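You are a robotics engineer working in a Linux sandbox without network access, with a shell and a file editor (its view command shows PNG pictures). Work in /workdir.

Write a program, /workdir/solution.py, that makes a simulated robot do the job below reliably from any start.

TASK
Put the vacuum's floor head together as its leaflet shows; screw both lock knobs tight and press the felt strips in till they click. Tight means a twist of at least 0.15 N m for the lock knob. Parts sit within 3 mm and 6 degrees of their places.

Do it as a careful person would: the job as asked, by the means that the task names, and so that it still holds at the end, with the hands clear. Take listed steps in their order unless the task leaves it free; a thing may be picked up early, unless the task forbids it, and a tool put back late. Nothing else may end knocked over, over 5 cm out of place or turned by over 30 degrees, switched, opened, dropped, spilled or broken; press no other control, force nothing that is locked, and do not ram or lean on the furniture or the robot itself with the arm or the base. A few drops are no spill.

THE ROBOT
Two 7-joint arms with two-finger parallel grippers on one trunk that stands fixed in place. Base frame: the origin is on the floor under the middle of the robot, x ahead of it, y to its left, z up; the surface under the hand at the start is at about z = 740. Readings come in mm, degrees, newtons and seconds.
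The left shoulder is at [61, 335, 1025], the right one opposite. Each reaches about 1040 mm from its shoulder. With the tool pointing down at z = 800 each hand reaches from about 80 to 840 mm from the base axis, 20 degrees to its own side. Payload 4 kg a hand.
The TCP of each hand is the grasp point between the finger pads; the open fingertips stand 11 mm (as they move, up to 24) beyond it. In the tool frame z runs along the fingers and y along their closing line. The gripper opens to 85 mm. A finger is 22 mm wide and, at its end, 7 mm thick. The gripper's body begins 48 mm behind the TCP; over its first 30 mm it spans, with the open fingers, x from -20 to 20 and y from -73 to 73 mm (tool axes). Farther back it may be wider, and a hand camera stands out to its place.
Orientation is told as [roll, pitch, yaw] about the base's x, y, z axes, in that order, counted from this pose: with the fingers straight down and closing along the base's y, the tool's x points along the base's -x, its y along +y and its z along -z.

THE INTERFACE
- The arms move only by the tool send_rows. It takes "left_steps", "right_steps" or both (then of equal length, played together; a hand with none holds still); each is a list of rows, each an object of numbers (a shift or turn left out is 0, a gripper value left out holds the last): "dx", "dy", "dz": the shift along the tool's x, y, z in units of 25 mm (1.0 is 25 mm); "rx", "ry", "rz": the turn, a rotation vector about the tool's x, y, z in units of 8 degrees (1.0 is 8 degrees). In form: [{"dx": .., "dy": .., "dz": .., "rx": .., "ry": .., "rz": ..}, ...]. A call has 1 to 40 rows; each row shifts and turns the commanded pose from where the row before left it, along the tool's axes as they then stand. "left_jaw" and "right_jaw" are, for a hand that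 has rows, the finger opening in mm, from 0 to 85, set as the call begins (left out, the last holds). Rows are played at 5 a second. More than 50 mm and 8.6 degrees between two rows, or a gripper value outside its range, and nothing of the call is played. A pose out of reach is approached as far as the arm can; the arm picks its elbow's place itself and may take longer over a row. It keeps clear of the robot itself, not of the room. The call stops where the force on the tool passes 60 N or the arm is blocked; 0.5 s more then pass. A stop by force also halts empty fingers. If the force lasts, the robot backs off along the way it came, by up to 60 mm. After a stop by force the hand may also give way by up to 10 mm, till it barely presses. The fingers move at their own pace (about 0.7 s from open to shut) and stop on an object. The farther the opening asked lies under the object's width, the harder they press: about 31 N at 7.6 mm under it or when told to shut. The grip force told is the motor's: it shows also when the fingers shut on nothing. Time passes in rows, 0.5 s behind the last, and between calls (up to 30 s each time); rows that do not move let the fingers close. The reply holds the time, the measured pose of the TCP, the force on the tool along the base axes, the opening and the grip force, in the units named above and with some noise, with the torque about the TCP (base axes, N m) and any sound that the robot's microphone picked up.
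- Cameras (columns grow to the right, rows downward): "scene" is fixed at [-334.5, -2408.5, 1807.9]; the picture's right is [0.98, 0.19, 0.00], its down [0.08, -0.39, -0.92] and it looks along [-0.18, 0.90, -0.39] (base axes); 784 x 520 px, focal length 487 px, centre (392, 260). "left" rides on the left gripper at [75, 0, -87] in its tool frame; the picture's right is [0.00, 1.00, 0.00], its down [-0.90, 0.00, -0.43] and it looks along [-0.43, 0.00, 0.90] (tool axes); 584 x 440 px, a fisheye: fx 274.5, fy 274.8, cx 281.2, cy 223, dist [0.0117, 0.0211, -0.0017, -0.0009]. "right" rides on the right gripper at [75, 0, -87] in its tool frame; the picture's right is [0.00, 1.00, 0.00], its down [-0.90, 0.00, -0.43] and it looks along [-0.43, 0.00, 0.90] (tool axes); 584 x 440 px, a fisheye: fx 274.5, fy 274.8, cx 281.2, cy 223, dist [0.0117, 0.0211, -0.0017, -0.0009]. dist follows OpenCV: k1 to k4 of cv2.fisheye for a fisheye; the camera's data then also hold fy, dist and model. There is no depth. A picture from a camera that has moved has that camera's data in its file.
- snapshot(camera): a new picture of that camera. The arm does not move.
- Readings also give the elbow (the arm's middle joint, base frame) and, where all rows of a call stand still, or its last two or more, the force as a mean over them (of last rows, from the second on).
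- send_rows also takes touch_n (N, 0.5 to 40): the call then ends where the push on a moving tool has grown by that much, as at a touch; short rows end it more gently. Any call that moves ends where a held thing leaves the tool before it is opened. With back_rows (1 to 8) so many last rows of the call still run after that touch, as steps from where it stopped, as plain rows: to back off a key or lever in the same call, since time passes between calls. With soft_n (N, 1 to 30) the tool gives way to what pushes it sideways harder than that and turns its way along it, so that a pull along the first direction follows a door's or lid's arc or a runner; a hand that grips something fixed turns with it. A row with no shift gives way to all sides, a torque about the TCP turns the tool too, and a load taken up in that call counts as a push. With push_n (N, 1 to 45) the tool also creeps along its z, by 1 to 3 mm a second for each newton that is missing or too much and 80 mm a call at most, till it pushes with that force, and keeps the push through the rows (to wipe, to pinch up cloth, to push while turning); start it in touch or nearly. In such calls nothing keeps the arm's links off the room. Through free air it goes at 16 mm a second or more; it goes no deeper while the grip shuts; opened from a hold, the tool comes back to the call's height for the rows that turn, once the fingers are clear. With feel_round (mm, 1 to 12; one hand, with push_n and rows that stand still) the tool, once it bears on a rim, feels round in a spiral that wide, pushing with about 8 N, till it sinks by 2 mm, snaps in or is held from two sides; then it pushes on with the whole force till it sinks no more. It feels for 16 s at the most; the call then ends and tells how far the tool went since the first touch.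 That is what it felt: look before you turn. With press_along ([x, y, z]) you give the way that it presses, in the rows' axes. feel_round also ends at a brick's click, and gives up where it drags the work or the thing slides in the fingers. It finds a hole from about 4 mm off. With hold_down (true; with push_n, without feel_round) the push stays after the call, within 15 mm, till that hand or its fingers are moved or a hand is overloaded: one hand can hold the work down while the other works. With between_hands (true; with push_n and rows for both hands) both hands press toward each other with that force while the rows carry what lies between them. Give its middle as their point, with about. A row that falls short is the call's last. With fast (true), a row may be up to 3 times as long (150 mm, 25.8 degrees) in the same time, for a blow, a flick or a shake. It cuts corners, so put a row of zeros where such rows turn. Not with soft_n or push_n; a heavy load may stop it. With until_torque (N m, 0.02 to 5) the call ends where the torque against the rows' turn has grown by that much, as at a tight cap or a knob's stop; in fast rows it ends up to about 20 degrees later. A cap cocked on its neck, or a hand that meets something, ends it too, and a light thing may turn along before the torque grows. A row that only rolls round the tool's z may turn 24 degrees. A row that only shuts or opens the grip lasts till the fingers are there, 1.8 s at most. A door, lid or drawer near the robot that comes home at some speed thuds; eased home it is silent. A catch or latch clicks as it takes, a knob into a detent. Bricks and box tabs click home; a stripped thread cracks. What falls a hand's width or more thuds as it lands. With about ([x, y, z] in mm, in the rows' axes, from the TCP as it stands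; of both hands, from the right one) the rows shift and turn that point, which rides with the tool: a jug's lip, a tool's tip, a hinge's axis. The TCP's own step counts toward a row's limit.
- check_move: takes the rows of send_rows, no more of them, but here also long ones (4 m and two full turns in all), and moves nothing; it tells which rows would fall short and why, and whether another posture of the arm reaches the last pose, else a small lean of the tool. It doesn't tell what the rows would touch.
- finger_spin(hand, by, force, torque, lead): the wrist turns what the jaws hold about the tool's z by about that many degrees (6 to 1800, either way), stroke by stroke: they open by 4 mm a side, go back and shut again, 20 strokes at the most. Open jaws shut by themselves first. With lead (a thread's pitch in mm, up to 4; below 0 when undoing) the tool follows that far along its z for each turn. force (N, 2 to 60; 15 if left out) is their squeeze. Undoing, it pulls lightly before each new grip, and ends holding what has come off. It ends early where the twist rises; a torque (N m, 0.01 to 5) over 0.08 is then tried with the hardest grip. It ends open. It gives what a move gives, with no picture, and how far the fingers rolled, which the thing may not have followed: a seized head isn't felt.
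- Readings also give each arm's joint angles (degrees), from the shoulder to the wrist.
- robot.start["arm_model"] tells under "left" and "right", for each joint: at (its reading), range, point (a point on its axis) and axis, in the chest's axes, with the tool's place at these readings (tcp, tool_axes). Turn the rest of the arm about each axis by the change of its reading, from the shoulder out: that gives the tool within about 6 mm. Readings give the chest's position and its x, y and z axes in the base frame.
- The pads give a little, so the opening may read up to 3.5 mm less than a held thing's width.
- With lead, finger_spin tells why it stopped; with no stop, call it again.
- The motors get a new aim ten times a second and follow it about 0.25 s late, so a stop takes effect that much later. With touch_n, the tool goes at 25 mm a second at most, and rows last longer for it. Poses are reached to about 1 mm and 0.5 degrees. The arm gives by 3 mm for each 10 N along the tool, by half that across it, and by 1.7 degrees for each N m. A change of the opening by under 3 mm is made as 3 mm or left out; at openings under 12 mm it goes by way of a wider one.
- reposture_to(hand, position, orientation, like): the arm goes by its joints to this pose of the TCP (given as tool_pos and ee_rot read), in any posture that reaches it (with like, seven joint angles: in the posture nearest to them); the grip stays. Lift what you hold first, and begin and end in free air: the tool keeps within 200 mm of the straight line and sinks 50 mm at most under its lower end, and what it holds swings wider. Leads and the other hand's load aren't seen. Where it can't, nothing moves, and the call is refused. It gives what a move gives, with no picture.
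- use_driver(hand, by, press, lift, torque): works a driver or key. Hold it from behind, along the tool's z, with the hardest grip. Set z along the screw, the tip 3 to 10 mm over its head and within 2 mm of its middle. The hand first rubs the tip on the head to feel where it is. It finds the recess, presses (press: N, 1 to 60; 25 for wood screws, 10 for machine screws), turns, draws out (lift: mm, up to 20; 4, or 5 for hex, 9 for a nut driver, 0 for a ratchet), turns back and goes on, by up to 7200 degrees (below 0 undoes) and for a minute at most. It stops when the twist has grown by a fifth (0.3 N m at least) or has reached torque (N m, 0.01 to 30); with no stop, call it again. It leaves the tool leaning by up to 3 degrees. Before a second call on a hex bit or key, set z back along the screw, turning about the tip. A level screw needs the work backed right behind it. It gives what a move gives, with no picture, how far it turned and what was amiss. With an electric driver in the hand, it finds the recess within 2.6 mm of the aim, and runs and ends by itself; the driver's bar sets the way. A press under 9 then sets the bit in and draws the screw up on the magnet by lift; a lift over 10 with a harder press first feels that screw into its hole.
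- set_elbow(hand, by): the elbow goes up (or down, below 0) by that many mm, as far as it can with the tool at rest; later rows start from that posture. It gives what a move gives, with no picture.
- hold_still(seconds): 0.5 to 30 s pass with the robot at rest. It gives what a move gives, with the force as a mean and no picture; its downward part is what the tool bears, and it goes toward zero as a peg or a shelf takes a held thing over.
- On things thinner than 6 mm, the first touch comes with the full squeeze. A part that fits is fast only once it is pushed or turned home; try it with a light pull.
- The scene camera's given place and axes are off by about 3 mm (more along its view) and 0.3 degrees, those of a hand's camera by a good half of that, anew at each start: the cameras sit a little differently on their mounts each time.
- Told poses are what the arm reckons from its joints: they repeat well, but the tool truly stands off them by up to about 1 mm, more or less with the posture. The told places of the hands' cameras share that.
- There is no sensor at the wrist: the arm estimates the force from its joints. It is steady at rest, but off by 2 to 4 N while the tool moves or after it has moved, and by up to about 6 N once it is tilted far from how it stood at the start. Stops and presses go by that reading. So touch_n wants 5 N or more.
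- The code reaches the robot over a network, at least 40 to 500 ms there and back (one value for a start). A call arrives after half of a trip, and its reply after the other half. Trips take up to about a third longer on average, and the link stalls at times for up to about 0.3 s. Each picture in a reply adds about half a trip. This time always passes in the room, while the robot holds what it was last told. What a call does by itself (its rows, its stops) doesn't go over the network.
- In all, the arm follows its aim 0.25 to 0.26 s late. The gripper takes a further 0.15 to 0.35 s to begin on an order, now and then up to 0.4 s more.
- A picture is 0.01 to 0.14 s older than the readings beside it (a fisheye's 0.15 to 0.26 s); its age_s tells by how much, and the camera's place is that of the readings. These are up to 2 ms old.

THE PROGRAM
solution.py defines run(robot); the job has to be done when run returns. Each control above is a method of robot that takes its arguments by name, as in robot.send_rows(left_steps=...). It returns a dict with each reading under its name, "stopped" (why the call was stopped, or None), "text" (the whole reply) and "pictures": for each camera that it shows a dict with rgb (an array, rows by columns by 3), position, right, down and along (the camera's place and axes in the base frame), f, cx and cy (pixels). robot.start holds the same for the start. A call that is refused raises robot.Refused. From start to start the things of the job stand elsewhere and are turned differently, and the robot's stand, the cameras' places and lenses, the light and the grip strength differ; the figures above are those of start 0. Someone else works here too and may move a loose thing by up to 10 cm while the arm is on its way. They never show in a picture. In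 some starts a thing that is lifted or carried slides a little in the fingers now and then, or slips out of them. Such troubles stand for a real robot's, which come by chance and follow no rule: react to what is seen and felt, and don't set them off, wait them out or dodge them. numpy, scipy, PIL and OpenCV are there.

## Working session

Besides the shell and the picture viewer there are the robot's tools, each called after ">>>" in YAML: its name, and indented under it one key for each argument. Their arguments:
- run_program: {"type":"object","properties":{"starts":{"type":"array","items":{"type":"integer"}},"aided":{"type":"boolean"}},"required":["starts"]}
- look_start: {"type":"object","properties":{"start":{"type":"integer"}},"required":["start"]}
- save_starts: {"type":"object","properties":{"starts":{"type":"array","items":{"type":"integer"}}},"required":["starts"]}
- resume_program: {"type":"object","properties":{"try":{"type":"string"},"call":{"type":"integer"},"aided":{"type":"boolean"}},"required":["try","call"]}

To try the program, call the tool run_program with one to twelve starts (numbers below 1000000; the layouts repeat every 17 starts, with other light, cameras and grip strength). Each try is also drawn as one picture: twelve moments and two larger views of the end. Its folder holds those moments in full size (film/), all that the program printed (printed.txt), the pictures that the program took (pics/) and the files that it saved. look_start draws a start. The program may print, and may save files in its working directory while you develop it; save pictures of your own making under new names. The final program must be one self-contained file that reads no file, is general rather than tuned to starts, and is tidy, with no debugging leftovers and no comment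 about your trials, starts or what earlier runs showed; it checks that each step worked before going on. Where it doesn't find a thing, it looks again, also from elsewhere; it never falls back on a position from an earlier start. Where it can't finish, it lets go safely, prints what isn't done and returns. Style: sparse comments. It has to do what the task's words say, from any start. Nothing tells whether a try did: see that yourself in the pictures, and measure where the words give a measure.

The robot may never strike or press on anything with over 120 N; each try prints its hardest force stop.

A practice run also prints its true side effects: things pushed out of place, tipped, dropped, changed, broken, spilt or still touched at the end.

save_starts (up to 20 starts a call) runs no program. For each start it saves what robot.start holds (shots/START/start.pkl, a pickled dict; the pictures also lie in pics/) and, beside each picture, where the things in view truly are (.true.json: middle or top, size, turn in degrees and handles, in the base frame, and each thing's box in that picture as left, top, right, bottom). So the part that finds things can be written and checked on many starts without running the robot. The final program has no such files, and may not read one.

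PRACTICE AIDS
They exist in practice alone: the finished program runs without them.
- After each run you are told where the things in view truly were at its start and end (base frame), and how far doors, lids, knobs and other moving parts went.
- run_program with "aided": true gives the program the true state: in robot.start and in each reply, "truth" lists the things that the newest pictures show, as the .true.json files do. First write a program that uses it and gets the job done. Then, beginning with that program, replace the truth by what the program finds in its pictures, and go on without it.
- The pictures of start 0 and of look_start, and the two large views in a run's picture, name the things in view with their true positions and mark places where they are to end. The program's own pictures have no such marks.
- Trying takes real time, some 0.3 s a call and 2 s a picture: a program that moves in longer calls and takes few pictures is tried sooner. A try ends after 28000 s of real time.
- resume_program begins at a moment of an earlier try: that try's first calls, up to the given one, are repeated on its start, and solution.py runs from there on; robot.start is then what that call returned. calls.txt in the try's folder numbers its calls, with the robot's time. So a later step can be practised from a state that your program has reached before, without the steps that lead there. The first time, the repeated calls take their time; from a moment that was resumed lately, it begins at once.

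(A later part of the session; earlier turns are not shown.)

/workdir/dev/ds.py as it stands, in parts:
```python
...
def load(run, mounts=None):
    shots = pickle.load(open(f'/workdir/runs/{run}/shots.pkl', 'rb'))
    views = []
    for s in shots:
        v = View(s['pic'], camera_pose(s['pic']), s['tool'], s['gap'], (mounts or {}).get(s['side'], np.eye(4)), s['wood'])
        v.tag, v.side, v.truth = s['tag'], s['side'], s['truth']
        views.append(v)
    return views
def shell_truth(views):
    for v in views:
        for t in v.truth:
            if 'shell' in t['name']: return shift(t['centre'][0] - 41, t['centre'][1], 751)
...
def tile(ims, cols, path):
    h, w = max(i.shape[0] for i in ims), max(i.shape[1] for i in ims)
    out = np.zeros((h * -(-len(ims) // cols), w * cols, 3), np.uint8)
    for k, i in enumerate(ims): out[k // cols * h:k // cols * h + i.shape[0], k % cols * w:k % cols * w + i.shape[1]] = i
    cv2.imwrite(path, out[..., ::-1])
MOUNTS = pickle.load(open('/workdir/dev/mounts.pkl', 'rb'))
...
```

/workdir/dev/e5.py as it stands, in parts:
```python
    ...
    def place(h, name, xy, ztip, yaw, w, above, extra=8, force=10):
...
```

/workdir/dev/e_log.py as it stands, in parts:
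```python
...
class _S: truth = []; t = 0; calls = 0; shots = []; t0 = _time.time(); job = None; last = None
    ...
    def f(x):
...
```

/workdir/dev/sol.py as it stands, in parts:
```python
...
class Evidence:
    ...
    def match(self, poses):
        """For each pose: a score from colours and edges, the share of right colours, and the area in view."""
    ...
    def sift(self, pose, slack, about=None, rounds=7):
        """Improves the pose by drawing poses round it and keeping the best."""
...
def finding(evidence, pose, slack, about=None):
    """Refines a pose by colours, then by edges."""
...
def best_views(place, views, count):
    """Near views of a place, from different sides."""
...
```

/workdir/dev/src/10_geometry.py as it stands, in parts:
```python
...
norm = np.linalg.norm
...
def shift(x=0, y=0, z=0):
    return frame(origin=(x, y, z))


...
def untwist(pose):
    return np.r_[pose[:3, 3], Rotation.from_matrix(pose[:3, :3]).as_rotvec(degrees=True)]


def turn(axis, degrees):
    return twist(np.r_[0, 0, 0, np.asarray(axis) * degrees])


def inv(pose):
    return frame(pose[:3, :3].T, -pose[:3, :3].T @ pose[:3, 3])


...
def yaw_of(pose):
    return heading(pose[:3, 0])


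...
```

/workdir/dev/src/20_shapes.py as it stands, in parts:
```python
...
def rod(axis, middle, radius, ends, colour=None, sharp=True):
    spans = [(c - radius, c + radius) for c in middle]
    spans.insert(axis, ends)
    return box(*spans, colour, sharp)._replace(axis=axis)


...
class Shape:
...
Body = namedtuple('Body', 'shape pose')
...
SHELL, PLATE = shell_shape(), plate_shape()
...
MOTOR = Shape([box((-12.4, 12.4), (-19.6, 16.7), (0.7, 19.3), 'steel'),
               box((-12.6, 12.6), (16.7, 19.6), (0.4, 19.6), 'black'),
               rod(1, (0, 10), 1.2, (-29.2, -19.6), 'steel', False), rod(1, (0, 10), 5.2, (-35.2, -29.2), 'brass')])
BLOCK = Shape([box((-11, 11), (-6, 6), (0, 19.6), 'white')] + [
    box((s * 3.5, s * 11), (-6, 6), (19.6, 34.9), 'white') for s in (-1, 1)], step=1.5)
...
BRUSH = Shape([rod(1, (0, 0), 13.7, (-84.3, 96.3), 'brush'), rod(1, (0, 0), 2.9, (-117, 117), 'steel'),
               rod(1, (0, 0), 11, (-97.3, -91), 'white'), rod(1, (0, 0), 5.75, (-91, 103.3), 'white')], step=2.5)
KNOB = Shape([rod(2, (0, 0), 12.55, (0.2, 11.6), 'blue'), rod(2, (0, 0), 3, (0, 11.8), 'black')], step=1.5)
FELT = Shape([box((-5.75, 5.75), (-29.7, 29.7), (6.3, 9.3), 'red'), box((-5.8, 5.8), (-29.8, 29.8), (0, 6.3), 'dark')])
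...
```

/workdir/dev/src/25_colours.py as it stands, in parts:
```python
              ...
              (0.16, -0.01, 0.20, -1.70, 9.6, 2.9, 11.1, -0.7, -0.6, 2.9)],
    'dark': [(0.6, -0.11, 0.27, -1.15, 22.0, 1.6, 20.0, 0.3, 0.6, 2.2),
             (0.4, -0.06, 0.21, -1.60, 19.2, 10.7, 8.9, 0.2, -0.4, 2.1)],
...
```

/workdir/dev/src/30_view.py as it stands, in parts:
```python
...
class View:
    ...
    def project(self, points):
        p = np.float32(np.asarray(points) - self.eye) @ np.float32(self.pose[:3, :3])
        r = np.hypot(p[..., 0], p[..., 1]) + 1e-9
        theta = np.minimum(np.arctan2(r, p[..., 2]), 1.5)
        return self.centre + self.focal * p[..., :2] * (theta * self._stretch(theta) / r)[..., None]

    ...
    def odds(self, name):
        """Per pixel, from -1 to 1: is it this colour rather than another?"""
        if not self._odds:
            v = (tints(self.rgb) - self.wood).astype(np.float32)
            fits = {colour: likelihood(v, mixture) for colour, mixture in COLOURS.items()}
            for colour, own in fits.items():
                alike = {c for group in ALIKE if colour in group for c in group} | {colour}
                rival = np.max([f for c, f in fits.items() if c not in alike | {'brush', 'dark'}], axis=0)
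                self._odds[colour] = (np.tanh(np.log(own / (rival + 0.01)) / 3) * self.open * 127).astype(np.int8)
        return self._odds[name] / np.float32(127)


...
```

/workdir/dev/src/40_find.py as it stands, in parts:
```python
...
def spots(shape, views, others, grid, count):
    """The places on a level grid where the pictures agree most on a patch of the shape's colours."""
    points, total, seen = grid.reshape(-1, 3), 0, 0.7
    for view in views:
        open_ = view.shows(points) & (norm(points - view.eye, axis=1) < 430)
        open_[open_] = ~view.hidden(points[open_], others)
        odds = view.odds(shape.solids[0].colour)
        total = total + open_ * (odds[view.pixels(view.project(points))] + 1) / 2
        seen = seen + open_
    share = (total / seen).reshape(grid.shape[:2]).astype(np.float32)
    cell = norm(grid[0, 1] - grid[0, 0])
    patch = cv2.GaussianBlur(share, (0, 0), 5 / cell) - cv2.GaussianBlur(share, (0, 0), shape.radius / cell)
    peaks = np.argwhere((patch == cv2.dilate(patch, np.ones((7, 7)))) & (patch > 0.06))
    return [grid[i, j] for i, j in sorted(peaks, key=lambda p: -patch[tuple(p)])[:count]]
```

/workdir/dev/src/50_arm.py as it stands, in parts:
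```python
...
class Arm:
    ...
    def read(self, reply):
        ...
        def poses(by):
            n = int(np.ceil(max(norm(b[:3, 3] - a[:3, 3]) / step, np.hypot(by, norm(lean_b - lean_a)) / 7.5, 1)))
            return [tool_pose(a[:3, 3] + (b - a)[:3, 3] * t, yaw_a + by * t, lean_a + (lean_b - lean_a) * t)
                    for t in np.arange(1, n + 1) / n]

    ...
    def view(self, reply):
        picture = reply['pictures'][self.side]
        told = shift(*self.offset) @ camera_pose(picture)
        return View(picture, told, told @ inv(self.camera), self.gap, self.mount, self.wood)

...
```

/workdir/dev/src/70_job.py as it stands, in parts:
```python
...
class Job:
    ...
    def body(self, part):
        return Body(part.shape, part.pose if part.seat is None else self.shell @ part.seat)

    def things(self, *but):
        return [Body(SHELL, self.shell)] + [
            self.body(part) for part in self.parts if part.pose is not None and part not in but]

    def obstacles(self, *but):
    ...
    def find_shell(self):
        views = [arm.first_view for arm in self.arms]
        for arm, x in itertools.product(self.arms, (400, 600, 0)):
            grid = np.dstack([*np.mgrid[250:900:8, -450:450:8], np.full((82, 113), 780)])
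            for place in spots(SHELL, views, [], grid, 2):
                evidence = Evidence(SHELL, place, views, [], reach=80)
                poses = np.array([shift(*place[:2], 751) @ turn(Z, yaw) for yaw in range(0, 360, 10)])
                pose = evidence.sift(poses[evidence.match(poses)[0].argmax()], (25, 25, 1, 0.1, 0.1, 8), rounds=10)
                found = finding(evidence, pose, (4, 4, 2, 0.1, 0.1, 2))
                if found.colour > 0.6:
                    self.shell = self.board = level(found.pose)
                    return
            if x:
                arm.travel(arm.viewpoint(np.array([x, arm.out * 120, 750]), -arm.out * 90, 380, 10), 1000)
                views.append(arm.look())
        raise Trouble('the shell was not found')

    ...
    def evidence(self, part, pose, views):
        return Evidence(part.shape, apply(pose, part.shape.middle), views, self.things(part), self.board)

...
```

```bash
cd /workdir/dev; sed -n 260,500p src/70_job.py; cat e_log.py; cat t_survey.py; cat ds.py; cat both.sh; nproc; free -g
```

```text
        pick = pose @ inv(part.pose) @ plan.pick
        part.pose = pose
        arm.jaws(plan.opening)
        stopped = arm.move(pick @ shift(z=-14), 5, touch_n=10) or arm.close_in(
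            [pick @ shift(z=-d) for d in (9, 5, 2, 0)], touch_n=8)
        if hold.feel and not stopped:
            stopped = arm.move(arm.aim @ shift(z=hold.feel), 0.5, touch_n=5)
        miss = untwist(inv(arm.pose) @ pick)
        note('at grip', miss, stopped)
        if norm(miss[:3]) > 2.8:
            raise Trouble(f'something is in the way at the {part.name}')
        arm.jaws(max(0, hold.width - 8))
        miss = untwist(inv(arm.pose) @ pick)
        note('gripped', arm.gap, arm.squeeze, arm.force, miss)
        if not arm.holds(hold.width):
            raise Trouble(f'the {part.name} was not gripped well')
        part.held, part.pose = twist(miss * (1, 0, 1, 0, 1, 0)) @ inv(hold.tool), None
        part.width, arm.clicked = hold.width, False
        stopped = arm.move(shift(z=14) @ arm.aim, 4, touch_n=15)
        if stopped:
            raise Trouble(f'the {part.name} did not come up: {stopped}')

    def carry(self, arm, part, goal):
        hang = max((tool[2, 3] - apply(tool @ part.held, part.shape.surface)[:, 2].min()) for tool in (arm.aim, goal))
        arm.travel(goal, max(self.height(arm), self.shell[2, 3] + CLEAR_HEIGHT + hang), step=25)
        if not arm.holds(part.width):
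            raise Trouble(f'the {part.name} slipped out of the hand')

    def measure_held(self, arm, part, view):
        about = frame(view.tool[:3, :3], apply(view.tool @ part.held, part.shape.middle))
        pose, support = fit(Body(part.shape, view.tool @ part.held), [view], (), (2, 1, 0.3, 0.5, 0.7, 0.7), about=about)
        held = inv(view.tool) @ pose
        note('in hand', part, pose, untwist(inv(about) @ pose @ inv(view.tool @ part.held) @ about), support)
        part.held = held

    def insert(self, arm, part, seat):
        """Lets the held part down into its seat, trying a little to each side where it meets the rim."""
        entry = part.step.entry

        def goal(rise):
            return shift(z=rise) @ self.shell @ seat @ inv(part.held)

        self.carry(arm, part, goal(max(entry + 6, 44 - apply(seat, part.shape.surface)[:, 2].min())))
        for aside in ((0, 0), (0, 0), (1.3, 0), (-1.3, 0), (2.6, 0), (-2.6, 0), (0, 1.3), (0, -1.3)):
            view = arm.look()
            self.measure_held(arm, part, view)
            if part.shape is not PLATE:
                self.follow_shell(view, Body(part.shape, view.tool @ part.held))
            rises = np.linspace(min(entry + 12, (arm.pose - goal(0))[2, 3]), entry + 2, 3)
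            stopped = arm.close_in([goal(rise) @ shift(*aside) for rise in rises], touch_n=8)
            note('at entry', untwist(inv(arm.pose) @ goal(entry + 2) @ shift(*aside)), stopped)
            stopped = stopped or arm.move(goal(part.step.rest - 5) @ shift(*aside) @ twist(arm.lag), 1, touch_n=7)
            height = (arm.pose - goal(0))[2, 3]
            note('down', aside, height, arm.force, untwist(inv(arm.pose) @ goal(0)), stopped)
            if not arm.holds(part.width):
                raise Trouble(f'the {part.name} slipped out of the hand')
            if height < part.step.rest + 1.8:
                return
            arm.move(shift(z=entry + 6 - height) @ arm.aim, 3)
        raise Trouble(f'the {part.name} does not go into its seat')

    def let_go(self, arm, part):
        """Opens a little and draws the hand back."""
        if part.held is not None:
            part.last_seen = apply(arm.pose @ part.held, part.shape.middle)
            part.pose, part.held = upright(part.shape, arm.pose @ part.held), None
        arm.jaws(arm.gap + 4)
        arm.play([arm.aim @ shift(z=-d) for d in (2, 4, 6, 10, 16, 23, 30)])

    def confirm(self, arm, part, seat):
        """Checks in a picture that the part lies in its seat."""
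        arm.travel(arm.eased(shift(z=max(0, self.shell[2, 3] + 85 - arm.aim[2, 3])) @ arm.aim), 0, jaw=85)
        view = arm.look()
        part.seat = seat
        self.follow_shell(view)
        pose, support = fit(self.body(part), [view], self.things(part), (3, 3, 0.4, 1, 1, 3))
        off = apart(part.shape, pose, self.shell @ seat)
        note('seated', part, pose, untwist(inv(self.shell @ seat) @ pose), support)
        if support < 0.25 or off[0] > 2 or off[1] > 4:
            part.seat = None
            raise Trouble(f'the {part.name} does not sit in its place')

    def resting_places(self, part, seat, near):
        """Upright poses on free parts of the board, and what each costs on the way on to the seat."""
        if part.shape in CRADLES:
            cradles = [self.board @ cradle for cradle in CRADLES[part.shape]]
            return variants(part.shape, min(cradles, key=lambda pose: (self.taken(part, pose), norm(pose[:3, 3] - near))))
        places = apply(self.board, [(x, y, -2) for x in range(-125, 150, 20) for y in range(-370, 380, 20)])
        clutter = np.vstack([apply(pose, shape.surface) for shape, pose in self.obstacles(part)])
        clutter = clutter[clutter[:, 2] > self.board[2, 3] - 1]
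        room = cKDTree(clutter[:, :2]).query(places[:, :2])[0] - part.shape.radius
        tools = np.array([tool_pose(p + 30 * Z, 0) for p in [*places, (self.shell @ seat)[:3, 3]]])
        stretches = [arm.wrist(tools)[0] for arm in self.arms]
        reach = np.min([np.maximum(stretch[:-1], stretch[-1]) for stretch in stretches], axis=0)
        costs = 15 / room.clip(1, 40) + 20 * (reach - 0.92).clip(0) + norm(places - near, axis=1) / 600
        chosen = []
        for k in np.argsort(costs):
            if len(chosen) < 5 and room[k] > 8 and all(norm(places[k] - places[j]) > 70 for j in chosen):
                chosen.append(k)
        poses = [shift(*places[k]) @ turn(Z, yaw) for k in chosen for yaw in range(0, 360, 20)]
        return np.array(poses), np.repeat(costs[chosen], 18)

    def set_down(self, arm, part, target):
        goal = target @ inv(part.held)
        self.carry(arm, part, shift(z=16) @ goal)
        stopped = arm.close_in([shift(z=rise) @ goal for rise in (12, 8)], touch_n=8) or arm.move(
            shift(z=-7) @ goal @ twist(arm.lag), 1, touch_n=6)
        note('set down', (arm.pose - goal)[2, 3], stopped)
        self.let_go(arm, part)

    def plan(self, part, seat):
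        """A plan that takes the part to its seat or, if it lies awkwardly, stands it up on the board first."""
        arms = {arm: 0.3 * (arm is not self.working) for arm in self.arms}
        body, others = self.body(part), self.obstacles(part)
        if lies_level(*body):
            plan = best_plan(arms, body, *variants(part.shape, self.shell @ seat), others,
                             4 if part.shape in (KNOB, FELT) else 25)
            if plan:
                return plan, True
        places = self.resting_places(part, seat, part.pose[:3, 3])
        return best_plan(arms, body, *places, others, 52, (0, 10, -10, 20, -20)), False

    def put_in(self, part, seat):
        """One go at a part; it ends with the part in its seat, or upright on the board for the next go."""
        if part.pose is None:
            self.hunt(part)
        plan, _ = self.plan(part, seat)
        part.last_seen = apply(part.pose, part.shape.middle)
        self.inspect(plan.arm if plan else self.nearest_arm(part.last_seen), part, part.last_seen)
        if part.pose is None:
            raise Trouble(f'the {part.name} is no longer where it was')
        plan, direct = self.plan(part, seat)
        if plan is None:
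            raise Trouble(f'no grip reaches the {part.name}')
        arm, target = self.use(plan.arm), inv(self.shell) @ plan.target
        note('plan', part, direct, arm.side, plan.hold.width, plan.opening, tilt(plan.pick), tilt(plan.target @ plan.hold.tool), untwist(plan.hold.tool @ DOWN), plan.target[:3, 3])
        if part.shape is PLATE:
            arm.travel(shift(z=65) @ plan.target @ plan.hold.tool, self.height(arm), jaw=85)
            self.follow_shell(arm.look())
        self.take(part, plan)
        if not direct:
            return self.set_down(arm, part, plan.target)
        self.insert(arm, part, target)
        if part.shape is KNOB:
            self.screw(arm, part)
        self.let_go(arm, part)
        if part.shape is FELT:
            self.press(arm, part, seat)
        self.confirm(arm, part, seat)

    def screw(self, arm, part):
        """Turns the knob down its stud until it is tight; one that jams early is undone and started again."""
        total = 0
        for _ in range(5):
            rolled, stopped = arm.spin(1800)
            total += rolled
            note('spin', rolled, stopped, arm.pose[:3, 3])
            if 'torque' in stopped and total > 1500:
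                return
            if 'torque' in stopped:
                arm.spin(-total - 180)
                total = 0
            elif stopped or total > 3500:
                break
        raise Trouble(f'the {part.name} did not get tight')

    def press(self, arm, part, seat):
        """Presses on the felt with the shut fingers, harder and harder, until it clicks."""
        top = frame(arm.aim[:3, :3], apply(self.shell @ seat, (0, 0, FELT.hi[2]))) @ shift(z=-tip_depth(0))

        def touch():
            arm.close_in([shift(z=rise) @ top for rise in (12, 8, 5)])
            arm.move(shift(z=-4) @ top @ twist(arm.lag), 1, touch_n=6)
            return (arm.pose - top)[2, 3]

        arm.jaws(0)
        before = touch()
        for force in (12, 20, 28, 36, 45):
            if not arm.clicked:
                arm.send([STILL] * 4, push_n=force)
        arm.aim = arm.pose
        note('pressed', before, (arm.pose - top)[2, 3], arm.force, arm.clicked)
        home = arm.clicked or before - touch() > 0.9
        arm.move(shift(z=25) @ top, 6)
        if not home:
            raise Trouble(f'the {part.name} did not click')

    def recover(self, part, seat):
        """After trouble: sets down what the hand still holds, and takes the hand up."""
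        arm = self.working
        if part.held is not None and arm.holds(part.width):
            targets, costs = self.resting_places(part, seat, arm.pose[:3, 3])
            tools, others = targets @ inv(part.held), self.obstacles(part)
            costs = costs + 3 * arm.strain(tools) ** 2 + tilt(tools) / 25
            best = min(np.argsort(costs)[:12], key=lambda k: costs[k] + crowding(clearance(tools[k], part.width + 4, others)))
            self.set_down(arm, part, targets[best])
        else:
            dropped = part.held is not None and arm.gap < part.width
            self.let_go(arm, part)
            if dropped:
                part.pose, part.last_seen[2] = None, self.floor(part.last_seen) + 6

    def install(self, step, seat):
        for _ in range(8):
            loose = [part for part in self.parts if part.step is step and part.seat is None]
            part = min(loose, key=lambda part: np.inf if part.pose is None else part.pose[1, 3])
            try:
                checkpoint(self, step, seat)
                try:
                    self.put_in(part, seat)
                except Missing:
                    raise
                except Trouble as trouble:
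                    print(f'Trying again: {trouble}')
                    note('TROUBLE', trouble)
                    self.recover(part, seat)
            except Missing:
                raise
            except Trouble as trouble:
                note('TROUBLE 2', trouble)
                self.recover(part, seat)
            if part.seat is not None:
                return
        raise Trouble(f'the {step.name} could not be put in')


def run(robot):
    job = Job(robot)
    try:
        job.survey()
        for step in STEPS:
            for seat in step.seats:
                job.install(step, seat)
    except Trouble as trouble:
        print(f'Stopped: {trouble}')
    for arm in job.arms:
        job.park(arm)
import pickle as _pk, time as _time, os as _os, traceback as _tb
_LOG = open('log.txt', 'w')
class _S: truth = []; t = 0; calls = 0; shots = []; t0 = _time.time(); job = None; last = None
def _truth_of(name, pose, shape):
    ts = [t for t in _S.truth if t['name'] == name]
    if not ts: return '(no truth)'
    c = apply(pose, {SHELL: (41, 0, 27), PLATE: (27, 0, 6), ROLLER: (0, 0, 0), WHEEL: (0, 0, 0), IDLER: (0, 0, 0), BRUSH: (0, 0, 0)}.get(shape, shape.middle))
    t = min(ts, key=lambda t: norm(c - t['centre']))
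    yaw = heading(pose[:3, 1]) - 90 if SPIN_AXIS.get(shape) is Y else yaw_of(pose)
    return 'err%s dyaw %.1f tilt %.0f/%s true%s' % (c - t['centre'], (yaw - t['yaw'] - 90 + 90) % 180 - 90, angle(pose[:3, 2], Z), t['tilt'], [int(v) for v in t['centre']])
def note(*a):
    np.set_printoptions(precision=2, suppress=True, linewidth=200)
    part = [x for x in a if isinstance(x, Part)]
    def f(x):
        if isinstance(x, (float, np.floating)): return '%.2f' % x
        if isinstance(x, tuple): return '(' + ' '.join(f(y) for y in x) + ')'
        if isinstance(x, Part): return x.name
        if isinstance(x, np.ndarray) and x.shape == (4, 4):
            name, shape = (part[0].name, part[0].shape) if part else ('floor head shell', SHELL)
            return '@%s y%.1f ' % (np.round(x[:3, 3], 1), yaw_of(x)) + (_truth_of(name, x, shape) if a[0] not in ('stand up',) else '')
        if isinstance(x, str) and x.startswith('stopped in'): return x[:60]
        return str(x)
    print('#%d t%.0f' % (_S.calls, _S.t), *map(f, a), file=_LOG, flush=True)
def checkpoint(job, step, seat):
    state = dict(shell=job.shell, board=job.board, working=job.working and job.working.side, step=STEPS.index(step), seat=[k for k, s in enumerate(step.seats) if s is seat][0],
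                 parts=[{k: v for k, v in vars(p).items() if k not in ('step', 'shape')} for p in job.parts],
                 arms=[{k: v for k, v in vars(a).items() if k not in ('robot', 'first_view', 'reply')} for a in job.arms])
    _pk.dump(state, open('state_%03d.pkl' % _S.calls, 'wb'))
    note('==== GO', step.name, 'real %.0f' % (_time.time() - _S.t0))
class _Spy:
    def __init__(self, robot): self._r = robot; self.start = robot.start; self.Refused = robot.Refused
    def __getattr__(self, name):
        fn = getattr(self._r, name)
        def call(**k):
            r = fn(**k); _S.calls += 1; _S.t = r.get('t', _S.t); _S.last = r
            if name == 'snapshot': _S.truth = r.get('truth') or []
            extra = [l for l in r['text'].split('\n') if l and not l.startswith(('left', 'right', 'chest', 't:', 'stopped in'))] if name != 'snapshot' else []
            if extra: note('   reply', name, extra)
            if name != 'snapshot' and r.get('stopped') and 'as much as was asked' not in r['stopped']: note('   stop', ' ' + r['stopped'])
            return r
        return call
_look = Arm.look
def _logged_look(self):
    v = _look(self); pic = dict(_S.last['pictures'][self.side]); pic.pop('rgb')
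    _S.shots.append(dict(call=_S.calls, pic=pic, told=v.told, tool=v.tool, gap=v.gap, mount=self.mount, wood=self.wood, side=self.side, truth=_S.truth,
        shell=_S.job.shell, board=_S.job.board, parts=[(p.name, p.pose, p.held, p.seat) for p in _S.job.parts]))
    return v
Arm.look = _logged_look
_init = Job.__init__
def _logged_init(self, robot): _init(self, robot); _S.job = self
Job.__init__ = _logged_init
_run = run
def run(robot):
    try: _main(_Spy(robot))
    except Exception: note(_tb.format_exc()); print(_tb.format_exc()[-600:])
    finally: _pk.dump(_S.shots, open('shots.pkl', 'wb')); note('END real %.0f' % (_time.time() - _S.t0))
_main = _run
from ds import *
def note(tag,part,pose,*a): LOG.append('%s %s %s %.0f %s'%(tag,part.name,apply(inv(T)@pose,part.shape.middle),angle(pose[:3,2],Z),np.array(a[0])))
sol.note=note
class R: pass
for run in sys.argv[1:]:
    LOG=[]
    vs=load(run,MOUNTS[run]); T=shell_truth(vs); n=int(run.split('start')[1])%17
    R.start=pickle.load(open(f'/workdir/shots/{n}/start.pkl','rb'))
    job=Job(R); t0=time.time()
    try: job.find_shell(); print(run,'shell',untwist(inv(T)@job.shell),'%.1fs'%(time.time()-t0))
    except AttributeError: print(run,'shell needs a look')
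    job.shell=job.board=T@shift(z=.8)
    vs=[v for v in vs if v.tag in('cal','survey')]
    t0=time.time()
    for step in sorted(STEPS, key=lambda step: (step.shape not in CRADLES, step.shape in (MOTOR, BLOCK))):
        job.find([part for part in job.parts if part.step is step], vs)
    print('  %.1fs'%(time.time()-t0),len(LOG),'candidates')
    truth={(t['name'],tuple(t['centre'])):t for v in vs for t in v.truth}.values()
    for t in truth:
        if t['name'] not in SHAPES or 'shell' in t['name']: continue
        tb=truth_body(t); ps=[p for p in job.parts if p.shape is tb.shape and p.pose is not None]
        d=min([(*apart(tb.shape,p.pose,tb.pose),angle(p.pose[:3,2],Z)) for p in ps],default=(999,0,0))
        loose=tb.shape not in CRADLES
        if d[0]>3 or (abs(d[2]-t['tilt'])>7 if loose and t['tilt'] else d[1]>5):
            print('  BAD',t['name'],apply(inv(T),t['centre']),t['tilt'],np.round(d,1)); print('\n'.join('      '+l for l in LOG if t['name'] in l))
    open(f'/tmp/log_{run}','w').write('\n'.join(LOG))
import pickle, glob, sys, time
import numpy as np, cv2
np.set_printoptions(precision=2, suppress=True, linewidth=200)
import sol
from sol import *
RUNS = ['008_start1'] + ['009_start%d' % s for s in (19, 20, 23, 25, 27, 30, 31, 33)]
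def load(run, mounts=None):
    shots = pickle.load(open(f'/workdir/runs/{run}/shots.pkl', 'rb'))
    views = []
    for s in shots:
        v = View(s['pic'], camera_pose(s['pic']), s['tool'], s['gap'], (mounts or {}).get(s['side'], np.eye(4)), s['wood'])
        v.tag, v.side, v.truth = s['tag'], s['side'], s['truth']
        views.append(v)
    return views
def shell_truth(views):
    for v in views:
        for t in v.truth:
            if 'shell' in t['name']: return shift(t['centre'][0] - 41, t['centre'][1], 751)
def draw(view, bodies, scale=2, crop=None, others=(), colour=(0, 255, 0)):
    im = cv2.resize(view.rgb, None, fx=scale, fy=scale, interpolation=cv2.INTER_CUBIC)
    pts = []
    for b in bodies:
        uv = view.edges(b, [o for o in list(bodies) + list(others) if o is not b])[1]
        pts.append(uv)
        for u in uv: cv2.circle(im, tuple(np.round(((u + .5) * scale - .5) * 16).astype(int)), 12, colour, -1, cv2.LINE_AA, 4)
    if crop is not None:
        c = view.project(apply(bodies[0].pose, bodies[0].shape.middle)) * scale
        im = cv2.getRectSubPix(im, (crop * scale, crop * scale), (float(c[0]), float(c[1])))
    return im
def tile(ims, cols, path):
    h, w = max(i.shape[0] for i in ims), max(i.shape[1] for i in ims)
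    out = np.zeros((h * -(-len(ims) // cols), w * cols, 3), np.uint8)
    for k, i in enumerate(ims): out[k // cols * h:k // cols * h + i.shape[0], k % cols * w:k % cols * w + i.shape[1]] = i
    cv2.imwrite(path, out[..., ::-1])
MOUNTS = pickle.load(open('/workdir/dev/mounts.pkl', 'rb'))
def ortho(view, x0, x1, y0, y1, z, px=2, T=np.eye(4)):
    xs, ys = np.arange(x1, x0, -1 / px), np.arange(y1, y0, -1 / px)
    P = apply(T, np.dstack([*np.meshgrid(xs, ys, indexing='ij'), np.full((len(xs), len(ys)), z)]))
    uv = view.project(P)
    return lookup(view.rgb, uv), lookup(view.open, uv)
SHAPES = {'bearing block': BLOCK, 'front roller': ROLLER, 'rear wheel': WHEEL, 'brush motor': MOTOR, 'idler gear': IDLER, 'brush roll': BRUSH,
          'suction throat': THROAT, 'sole plate': PLATE, 'lock knob': KNOB, 'felt strip': FELT, 'floor head shell': SHELL}
def truth_body(t):
    s = SHAPES[t['name']]
    P = shift(*t['centre']) @ turn(Z, t['yaw'] + 90)
    if s is SHELL: return Body(s, P @ shift(-41, 0, -27))
    if s is PLATE: return Body(s, P @ shift(-27, 0, -6))
    if s in (ROLLER, WHEEL, IDLER, BRUSH): return Body(s, P)
    P = P @ shift(*-s.middle)
    if not t['tilt']: P[2, 3] = t['foot_top_z'][0]
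    return Body(s, P)
export OMP_NUM_THREADS=1 OPENBLAS_NUM_THREADS=1
(python3 $1 008_start1 009_start19 009_start20 009_start23 009_start25 > /tmp/o1 & python3 $1 009_start27 009_start30 009_start31 009_start33 >/tmp/o2; wait); cat /tmp/o1 /tmp/o2
2
               total        used        free      shared  buff/cache   available
Mem:               3           0           3           0           0           3
Swap:              0           0           0
```

```bash
cd /workdir/dev; cat build.py; ls /workdir/shots; cat > t_shell.py <<'EOF'
from ds import *
import json
class R: pass
for n in sorted(int(x) for x in __import__('os').listdir('/workdir/shots')):
    R.start=pickle.load(open(f'/workdir/shots/{n}/start.pkl','rb'))
    tr=[t for f in glob.glob(f'/workdir/shots/{n}/**/*.true.json',recursive=True) for t in (lambda j: j if isinstance(j,list) else j.get('things',j.get('truth')))(json.load(open(f))) if 'shell' in t['name']][0]
    T=shift(tr['centre'][0]-41,tr['centre'][1],751)
    job=Job(R); t0=time.time()
    try: job.find_shell(); print(n,'shell',untwist(inv(T)@job.shell),T[:3,3],tr['yaw'],'%.1fs'%(time.time()-t0))
    except AttributeError: print(n,'shell needs a look',T[:3,3])
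EOF
python3 - <<'EOF'
import re
p='/workdir/dev/src/70_job.py'
s=open(p).read()
old=s[s.index("                poses = np.array([shift(*place[:2], 751)"):s.index("                if found.colour > 0.6:")]
new='''                poses = np.array([shift(*place[:2], 751) @ turn(Z, yaw) for yaw in range(0, 360, 10)])
                pose = evidence.sift(poses[evidence.match(poses)[0].argmax()], (25, 25, 1, 0.1, 0.1, 8), rounds=10)
                both = [finding(evidence, evidence.sift(pose @ turn(Z, flip), (12, 12, 1, 0.1, 0.1, 4)),
                                (4, 4, 2, 0.1, 0.1, 2)) for flip in (0, 180)]
                print([(round(yaw_of(f.pose)), np.round(f[1:], 2)) for f in both])
                found = max(both, key=lambda found: found.score)
'''
s=s.replace(old,new)
open(p,'w').write(s)
EOF
python3 build.py; python3 t_shell.py
```

```text
import sys, glob
parts=sorted(glob.glob('/workdir/dev/src/[0-9]*.py'))
txt=''.join(open(p).read() for p in parts).rstrip()+'\n'
open('/workdir/dev/sol.py','w').write(txt)
for extra in sys.argv[1:]: txt+='\n\n'+open(extra).read()
open('/workdir/solution.py','w').write(txt)
0
1
10
11
12
13
14
15
16
2
3
4
5
6
7
8
9
[(180, array([    0.63,     0.4 , 17820.15])), (0, array([    0.94,     0.63, 28570.2 ]))]
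0 shell [ 2.07 -1.31  1.06  0.    0.   -0.22] [449. 110. 751.] -90.0 3.0s
[(0, array([    0.96,     0.59, 26135.92])), (180, array([    0.55,     0.36, 15556.58]))]
1 shell [ 0.53  0.4  -4.36  0.    0.   -0.02] [599.  60. 751.] -90.0 1.6s
[(0, array([    0.95,     0.71, 33240.15])), (-180, array([    0.62,     0.46, 21475.27]))]
2 shell [-1.14  2.63  3.66  0.    0.    0.01] [549.  60. 751.] -90.0 1.5s
[(0, array([    0.97,     0.7 , 36991.12])), (-180, array([    0.64,     0.43, 23575.04]))]
3 shell [ 0.21 -0.11  1.06  0.    0.   -0.06] [449.  10. 751.] -90.0 1.7s
[(0, array([    0.97,     0.68, 37070.9 ])), (180, array([    0.6 ,     0.46, 22256.33]))]
4 shell [-0.52  2.4   0.63  0.    0.   -0.11] [499.  10. 751.] -90.0 1.5s
[(0, array([    0.97,     0.71, 23527.85])), (-180, array([    0.55,     0.45, 12463.96]))]
5 shell [ 1.24 -1.23 -2.79  0.    0.    0.22] [549. 160. 751.] -90.0 1.6s
[(0, array([    0.96,     0.65, 38385.16])), (-180, array([    0.63,     0.4 , 23046.13]))]
6 shell [-1.61  1.02  1.74  0.    0.    0.05] [449.  10. 751.] -90.0 1.6s
[(0, array([    0.95,     0.69, 26182.69])), (180, array([    0.63,     0.42, 17469.04]))]
7 shell [ 2.04 -2.26 -2.05  0.    0.    0.04] [549.  60. 751.] -90.0 1.6s
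[(-180, array([    0.66,     0.46, 24713.24])), (0, array([    0.97,     0.71, 39540.03]))]
8 shell [-1.42  1.47  2.55  0.    0.    0.21] [449.  60. 751.] -90.0 1.6s
[(0, array([    0.97,     0.63, 31256.86])), (180, array([    0.63,     0.41, 19813.63]))]
9 shell [ 2.01  1.36 -0.04  0.    0.    0.07] [599.  60. 751.] -90.0 1.6s
[(0, array([    0.95,     0.56, 30835.77])), (180, array([    0.62,     0.35, 19731.72]))]
10 shell [-2.22 -0.64  0.3   0.    0.   -0.11] [549. 110. 751.] -90.0 1.6s
[(0, array([    0.97,     0.56, 18704.67])), (-180, array([    0.59,     0.36, 10857.59]))]
11 shell [ 0.64 -0.1  -2.54  0.    0.    0.13] [599.  10. 751.] -90.0 1.6s
[(0, array([    0.95,     0.55, 26582.66])), (180, array([    0.63,     0.36, 17329.64]))]
12 shell [ 1.7  -1.48 -3.12  0.    0.   -0.05] [499.  10. 751.] -90.0 1.6s
[(-180, array([    0.64,     0.38, 19455.75])), (0, array([    0.97,     0.64, 31064.09]))]
13 shell [ 0.27  1.82 -1.89  0.    0.    0.27] [499.  60. 751.] -90.0 1.6s
[(0, array([    0.97,     0.73, 33394.09])), (180, array([    0.64,     0.47, 20091.09]))]
14 shell [ 0.84  0.19 -1.02  0.    0.    0.02] [499. 110. 751.] -90.0 1.6s
[(180, array([    0.61,     0.48, 21389.62])), (0, array([    0.97,     0.72, 36031.45]))]
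15 shell [0.86 0.99 2.35 0.   0.   0.05] [499.  60. 751.] -90.0 1.6s
[(-180, array([    0.7 ,     0.52, 10842.4 ])), (0, array([    0.78,     0.63, 19844.71]))]
16 shell [1.96 2.14 0.36 0.   0.   0.01] [399.  60. 751.] -90.0 1.6s
```

```bash
cd /workdir/dev; python3 - <<'EOF'
p='/workdir/dev/src/70_job.py'
s=open(p).read()
s=s.replace("                print([(round(yaw_of(f.pose)), np.round(f[1:], 2)) for f in both])\n","")
open(p,'w').write(s)
EOF
python3 build.py
cat > t_felt.py <<'EOF'
from ds import *
ims=[]
for run in ('009_start23','009_start33'):
    vs=load(run,MOUNTS[run]); T=shell_truth(vs)
    truth={(t['name'],tuple(t['centre'])):t for v in vs for t in v.truth}.values()
    for t in truth:
        if t['name']=='felt strip' and t['tilt']>20:
            print(run,t)
            c=np.array(t['centre'],float)
            for v in best_views(c,vs,4):
                uv=v.project(c); s=int(45*274/norm(v.eye-c))
                a=cv2.resize(cv2.getRectSubPix(v.rgb,(2*s,2*s),tuple(map(float,uv))),(300,300),interpolation=cv2.INTER_CUBIC)
                o=np.dstack([(v.odds(n)*127+128).astype(np.uint8) for n in ('red','dark','dark')])
                b=cv2.resize(cv2.getRectSubPix(o,(2*s,2*s),tuple(map(float,uv))),(300,300),interpolation=cv2.INTER_NEAREST)
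                ims.append(np.vstack([a,b]))
tile(ims,4,'/tmp/f.png')
EOF
python3 t_felt.py
```

```text
009_start23 {'name': 'felt strip', 'centre': [273.0, 391.0, 746.0], 'size': [60.0, 12.0, 10.0], 'yaw': -89.0, 'tilt': 90, 'foot_top_z': [740.0, 752.0]}
009_start33 {'name': 'felt strip', 'centre': [218.0, 181.0, 746.0], 'size': [60.0, 12.0, 10.0], 'yaw': -68.0, 'tilt': 90, 'foot_top_z': [740.0, 752.0]}
```

View /tmp/f.png

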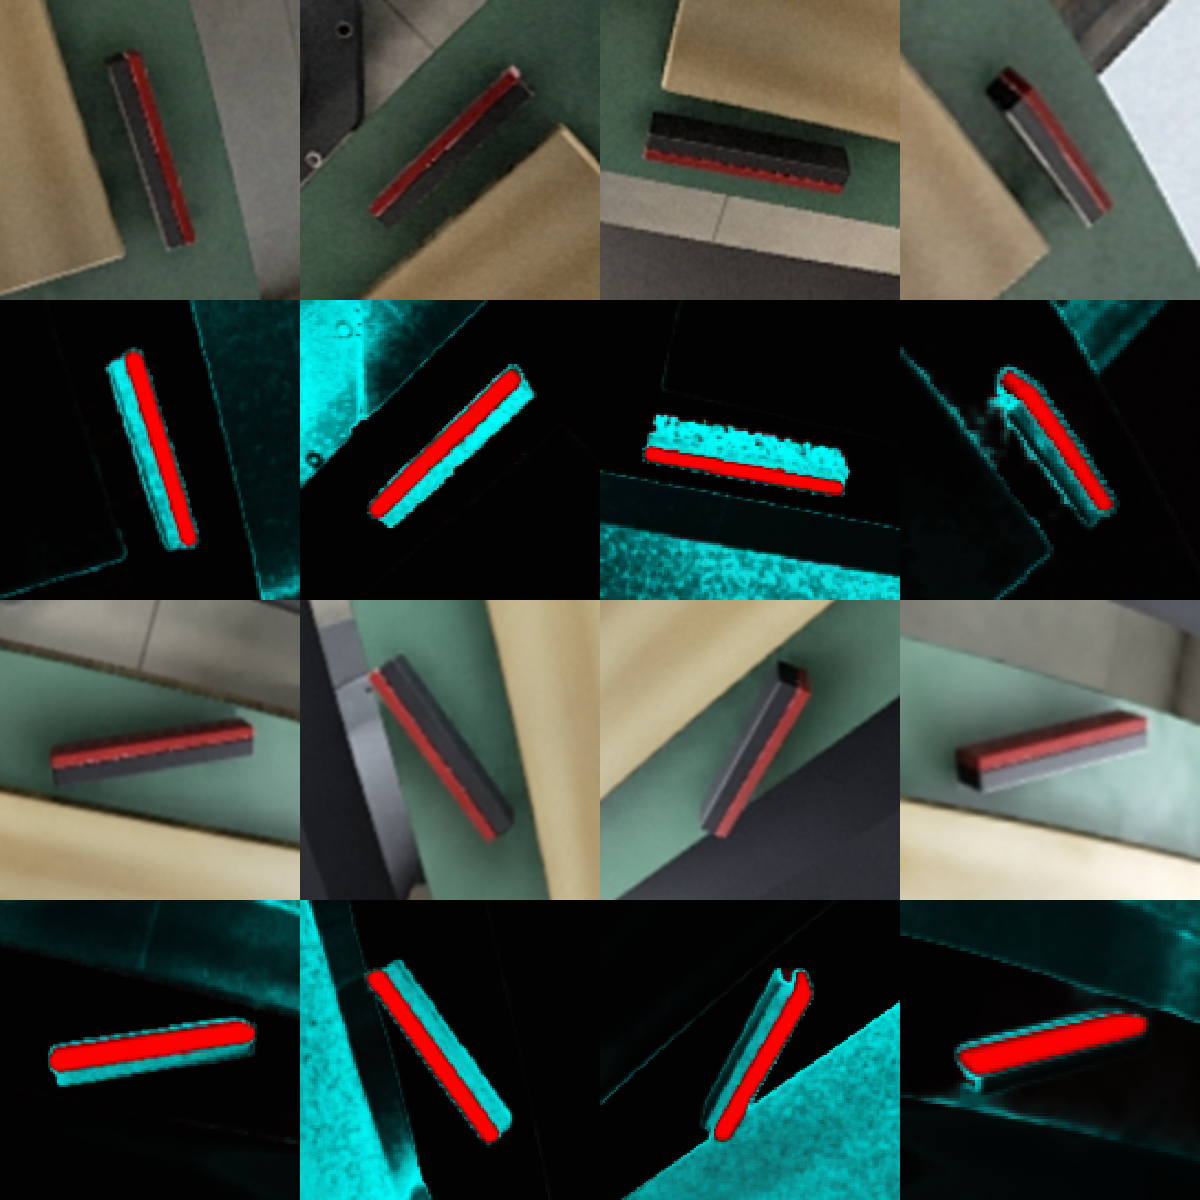

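```bash
cd /workdir/dev; python3 - <<'EOF'
p='/workdir/dev/src/25_colours.py'
s=open(p).read()
s=s[:s.index("    'dark': [")]+'''    'dark': [(0.4, -0.11, 0.27, -1.15, 22.0, 1.6, 20.0, 0.3, 0.6, 2.2),
             (0.3, -0.06, 0.21, -1.60, 19.2, 10.7, 8.9, 0.2, -0.4, 2.1),
             (0.3, -0.12, 0.27, -0.50, 22.0, 6.0, 18.0, 0.3, -0.6, 2.5)],
    'bright': [(0.5, -0.15, 0.28, -0.11, 38.2, 13.2, 30.5, 0.2, -0.2, 2.5),
               (0.5, -0.12, 0.21, 0.00, 33.3, 15.4, 23.7, 0.3, -2.1, 2.7)],
}
BLENDS = {'brush', 'dark', 'bright'}
ALIKE = [('white', 'steel', 'grey', 'mat', 'dark', 'brush'), ('white', 'steel', 'grey', 'bright'), ('brass', 'yellow'),
         ('brass', 'orange'), ('black', 'mat', 'dark', 'brush'), ('brush', 'red')]


'''
open(p,'w').write(s)
p='/workdir/dev/src/30_view.py'
s=open(p).read()
s=s.replace("alike | {'brush', 'dark'}]","alike | BLENDS]")
open(p,'w').write(s)
p='/workdir/dev/src/40_find.py'
s=open(p).read()
s=s.replace("odds = view.odds(shape.solids[0].colour)","odds = view.odds('bright' if shape in (MOTOR, BLOCK) else shape.solids[0].colour)")
open(p,'w').write(s)
p='/workdir/dev/src/20_shapes.py'
s=open(p).read()
s=s.replace("KNOB = Shape(","BRISTLES = Shape([rod(1, (0, 0), 18, (-84.3, 96.3))] + BRUSH.solids[1:], step=2.5)\nKNOB = Shape(")
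open(p,'w').write(s)
p='/workdir/dev/src/70_job.py'
s=open(p).read()
s=s.replace('''        return [Body(SHELL, self.shell)] + [
            self.body(part) for part in self.parts if part.pose is not None and part not in but]
''','''        bodies = [self.body(part) for part in self.parts if part.pose is not None and part not in but]
        return [Body(SHELL, self.shell)] + [Body(BRISTLES if shape is BRUSH else shape, pose) for shape, pose in bodies]
''')
open(p,'w').write(s)
EOF
python3 build.py; time bash both.sh t_survey.py
```

```text
008_start1 shell [ 0.53  0.4  -4.36  0.    0.   -0.02] 3.3s
  75.4s 21 candidates
009_start19 shell [-1.14  2.63  3.66  0.    0.    0.01] 1.6s
  73.3s 21 candidates
009_start20 shell [ 0.21 -0.11  1.06  0.    0.   -0.06] 1.6s
  117.7s 28 candidates
009_start23 shell [-1.61  1.02  1.74  0.    0.    0.05] 1.7s
  48.8s 17 candidates
  BAD felt strip [-176.  381.   -5.] 90 [176.5  20.    0. ]
      candidate felt strip [-98.07 222.91   3.59] 0 [   0.71    0.88 3096.39]
      candidate felt strip [-177.65  381.8    -7.06] 90 [   0.23    0.82 1934.98]
      candidate felt strip [-177.64  381.79   -7.02] 90 [   0.23    0.82 1940.15]
      candidate felt strip [ 238.22 -121.23   15.3 ] 122 [   0.64    0.76 1937.1 ]
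009_start25 shell [-1.42  1.47  2.55  0.    0.    0.21] 1.6s
  53.4s 18 candidates
009_start27 shell [-2.22 -0.64  0.3   0.    0.   -0.11] 3.3s
  66.9s 19 candidates
009_start30 shell [ 0.27  1.82 -1.89  0.    0.    0.27] 1.7s
  86.9s 25 candidates
009_start31 shell [ 0.84  0.19 -1.02  0.    0.    0.02] 1.6s
  76.4s 22 candidates
009_start33 shell [1.96 2.14 0.36 0.   0.   0.01] 1.7s
  60.3s 19 candidates
real	6m20.718s
user	11m11.898s
sys	0m2.486s
```

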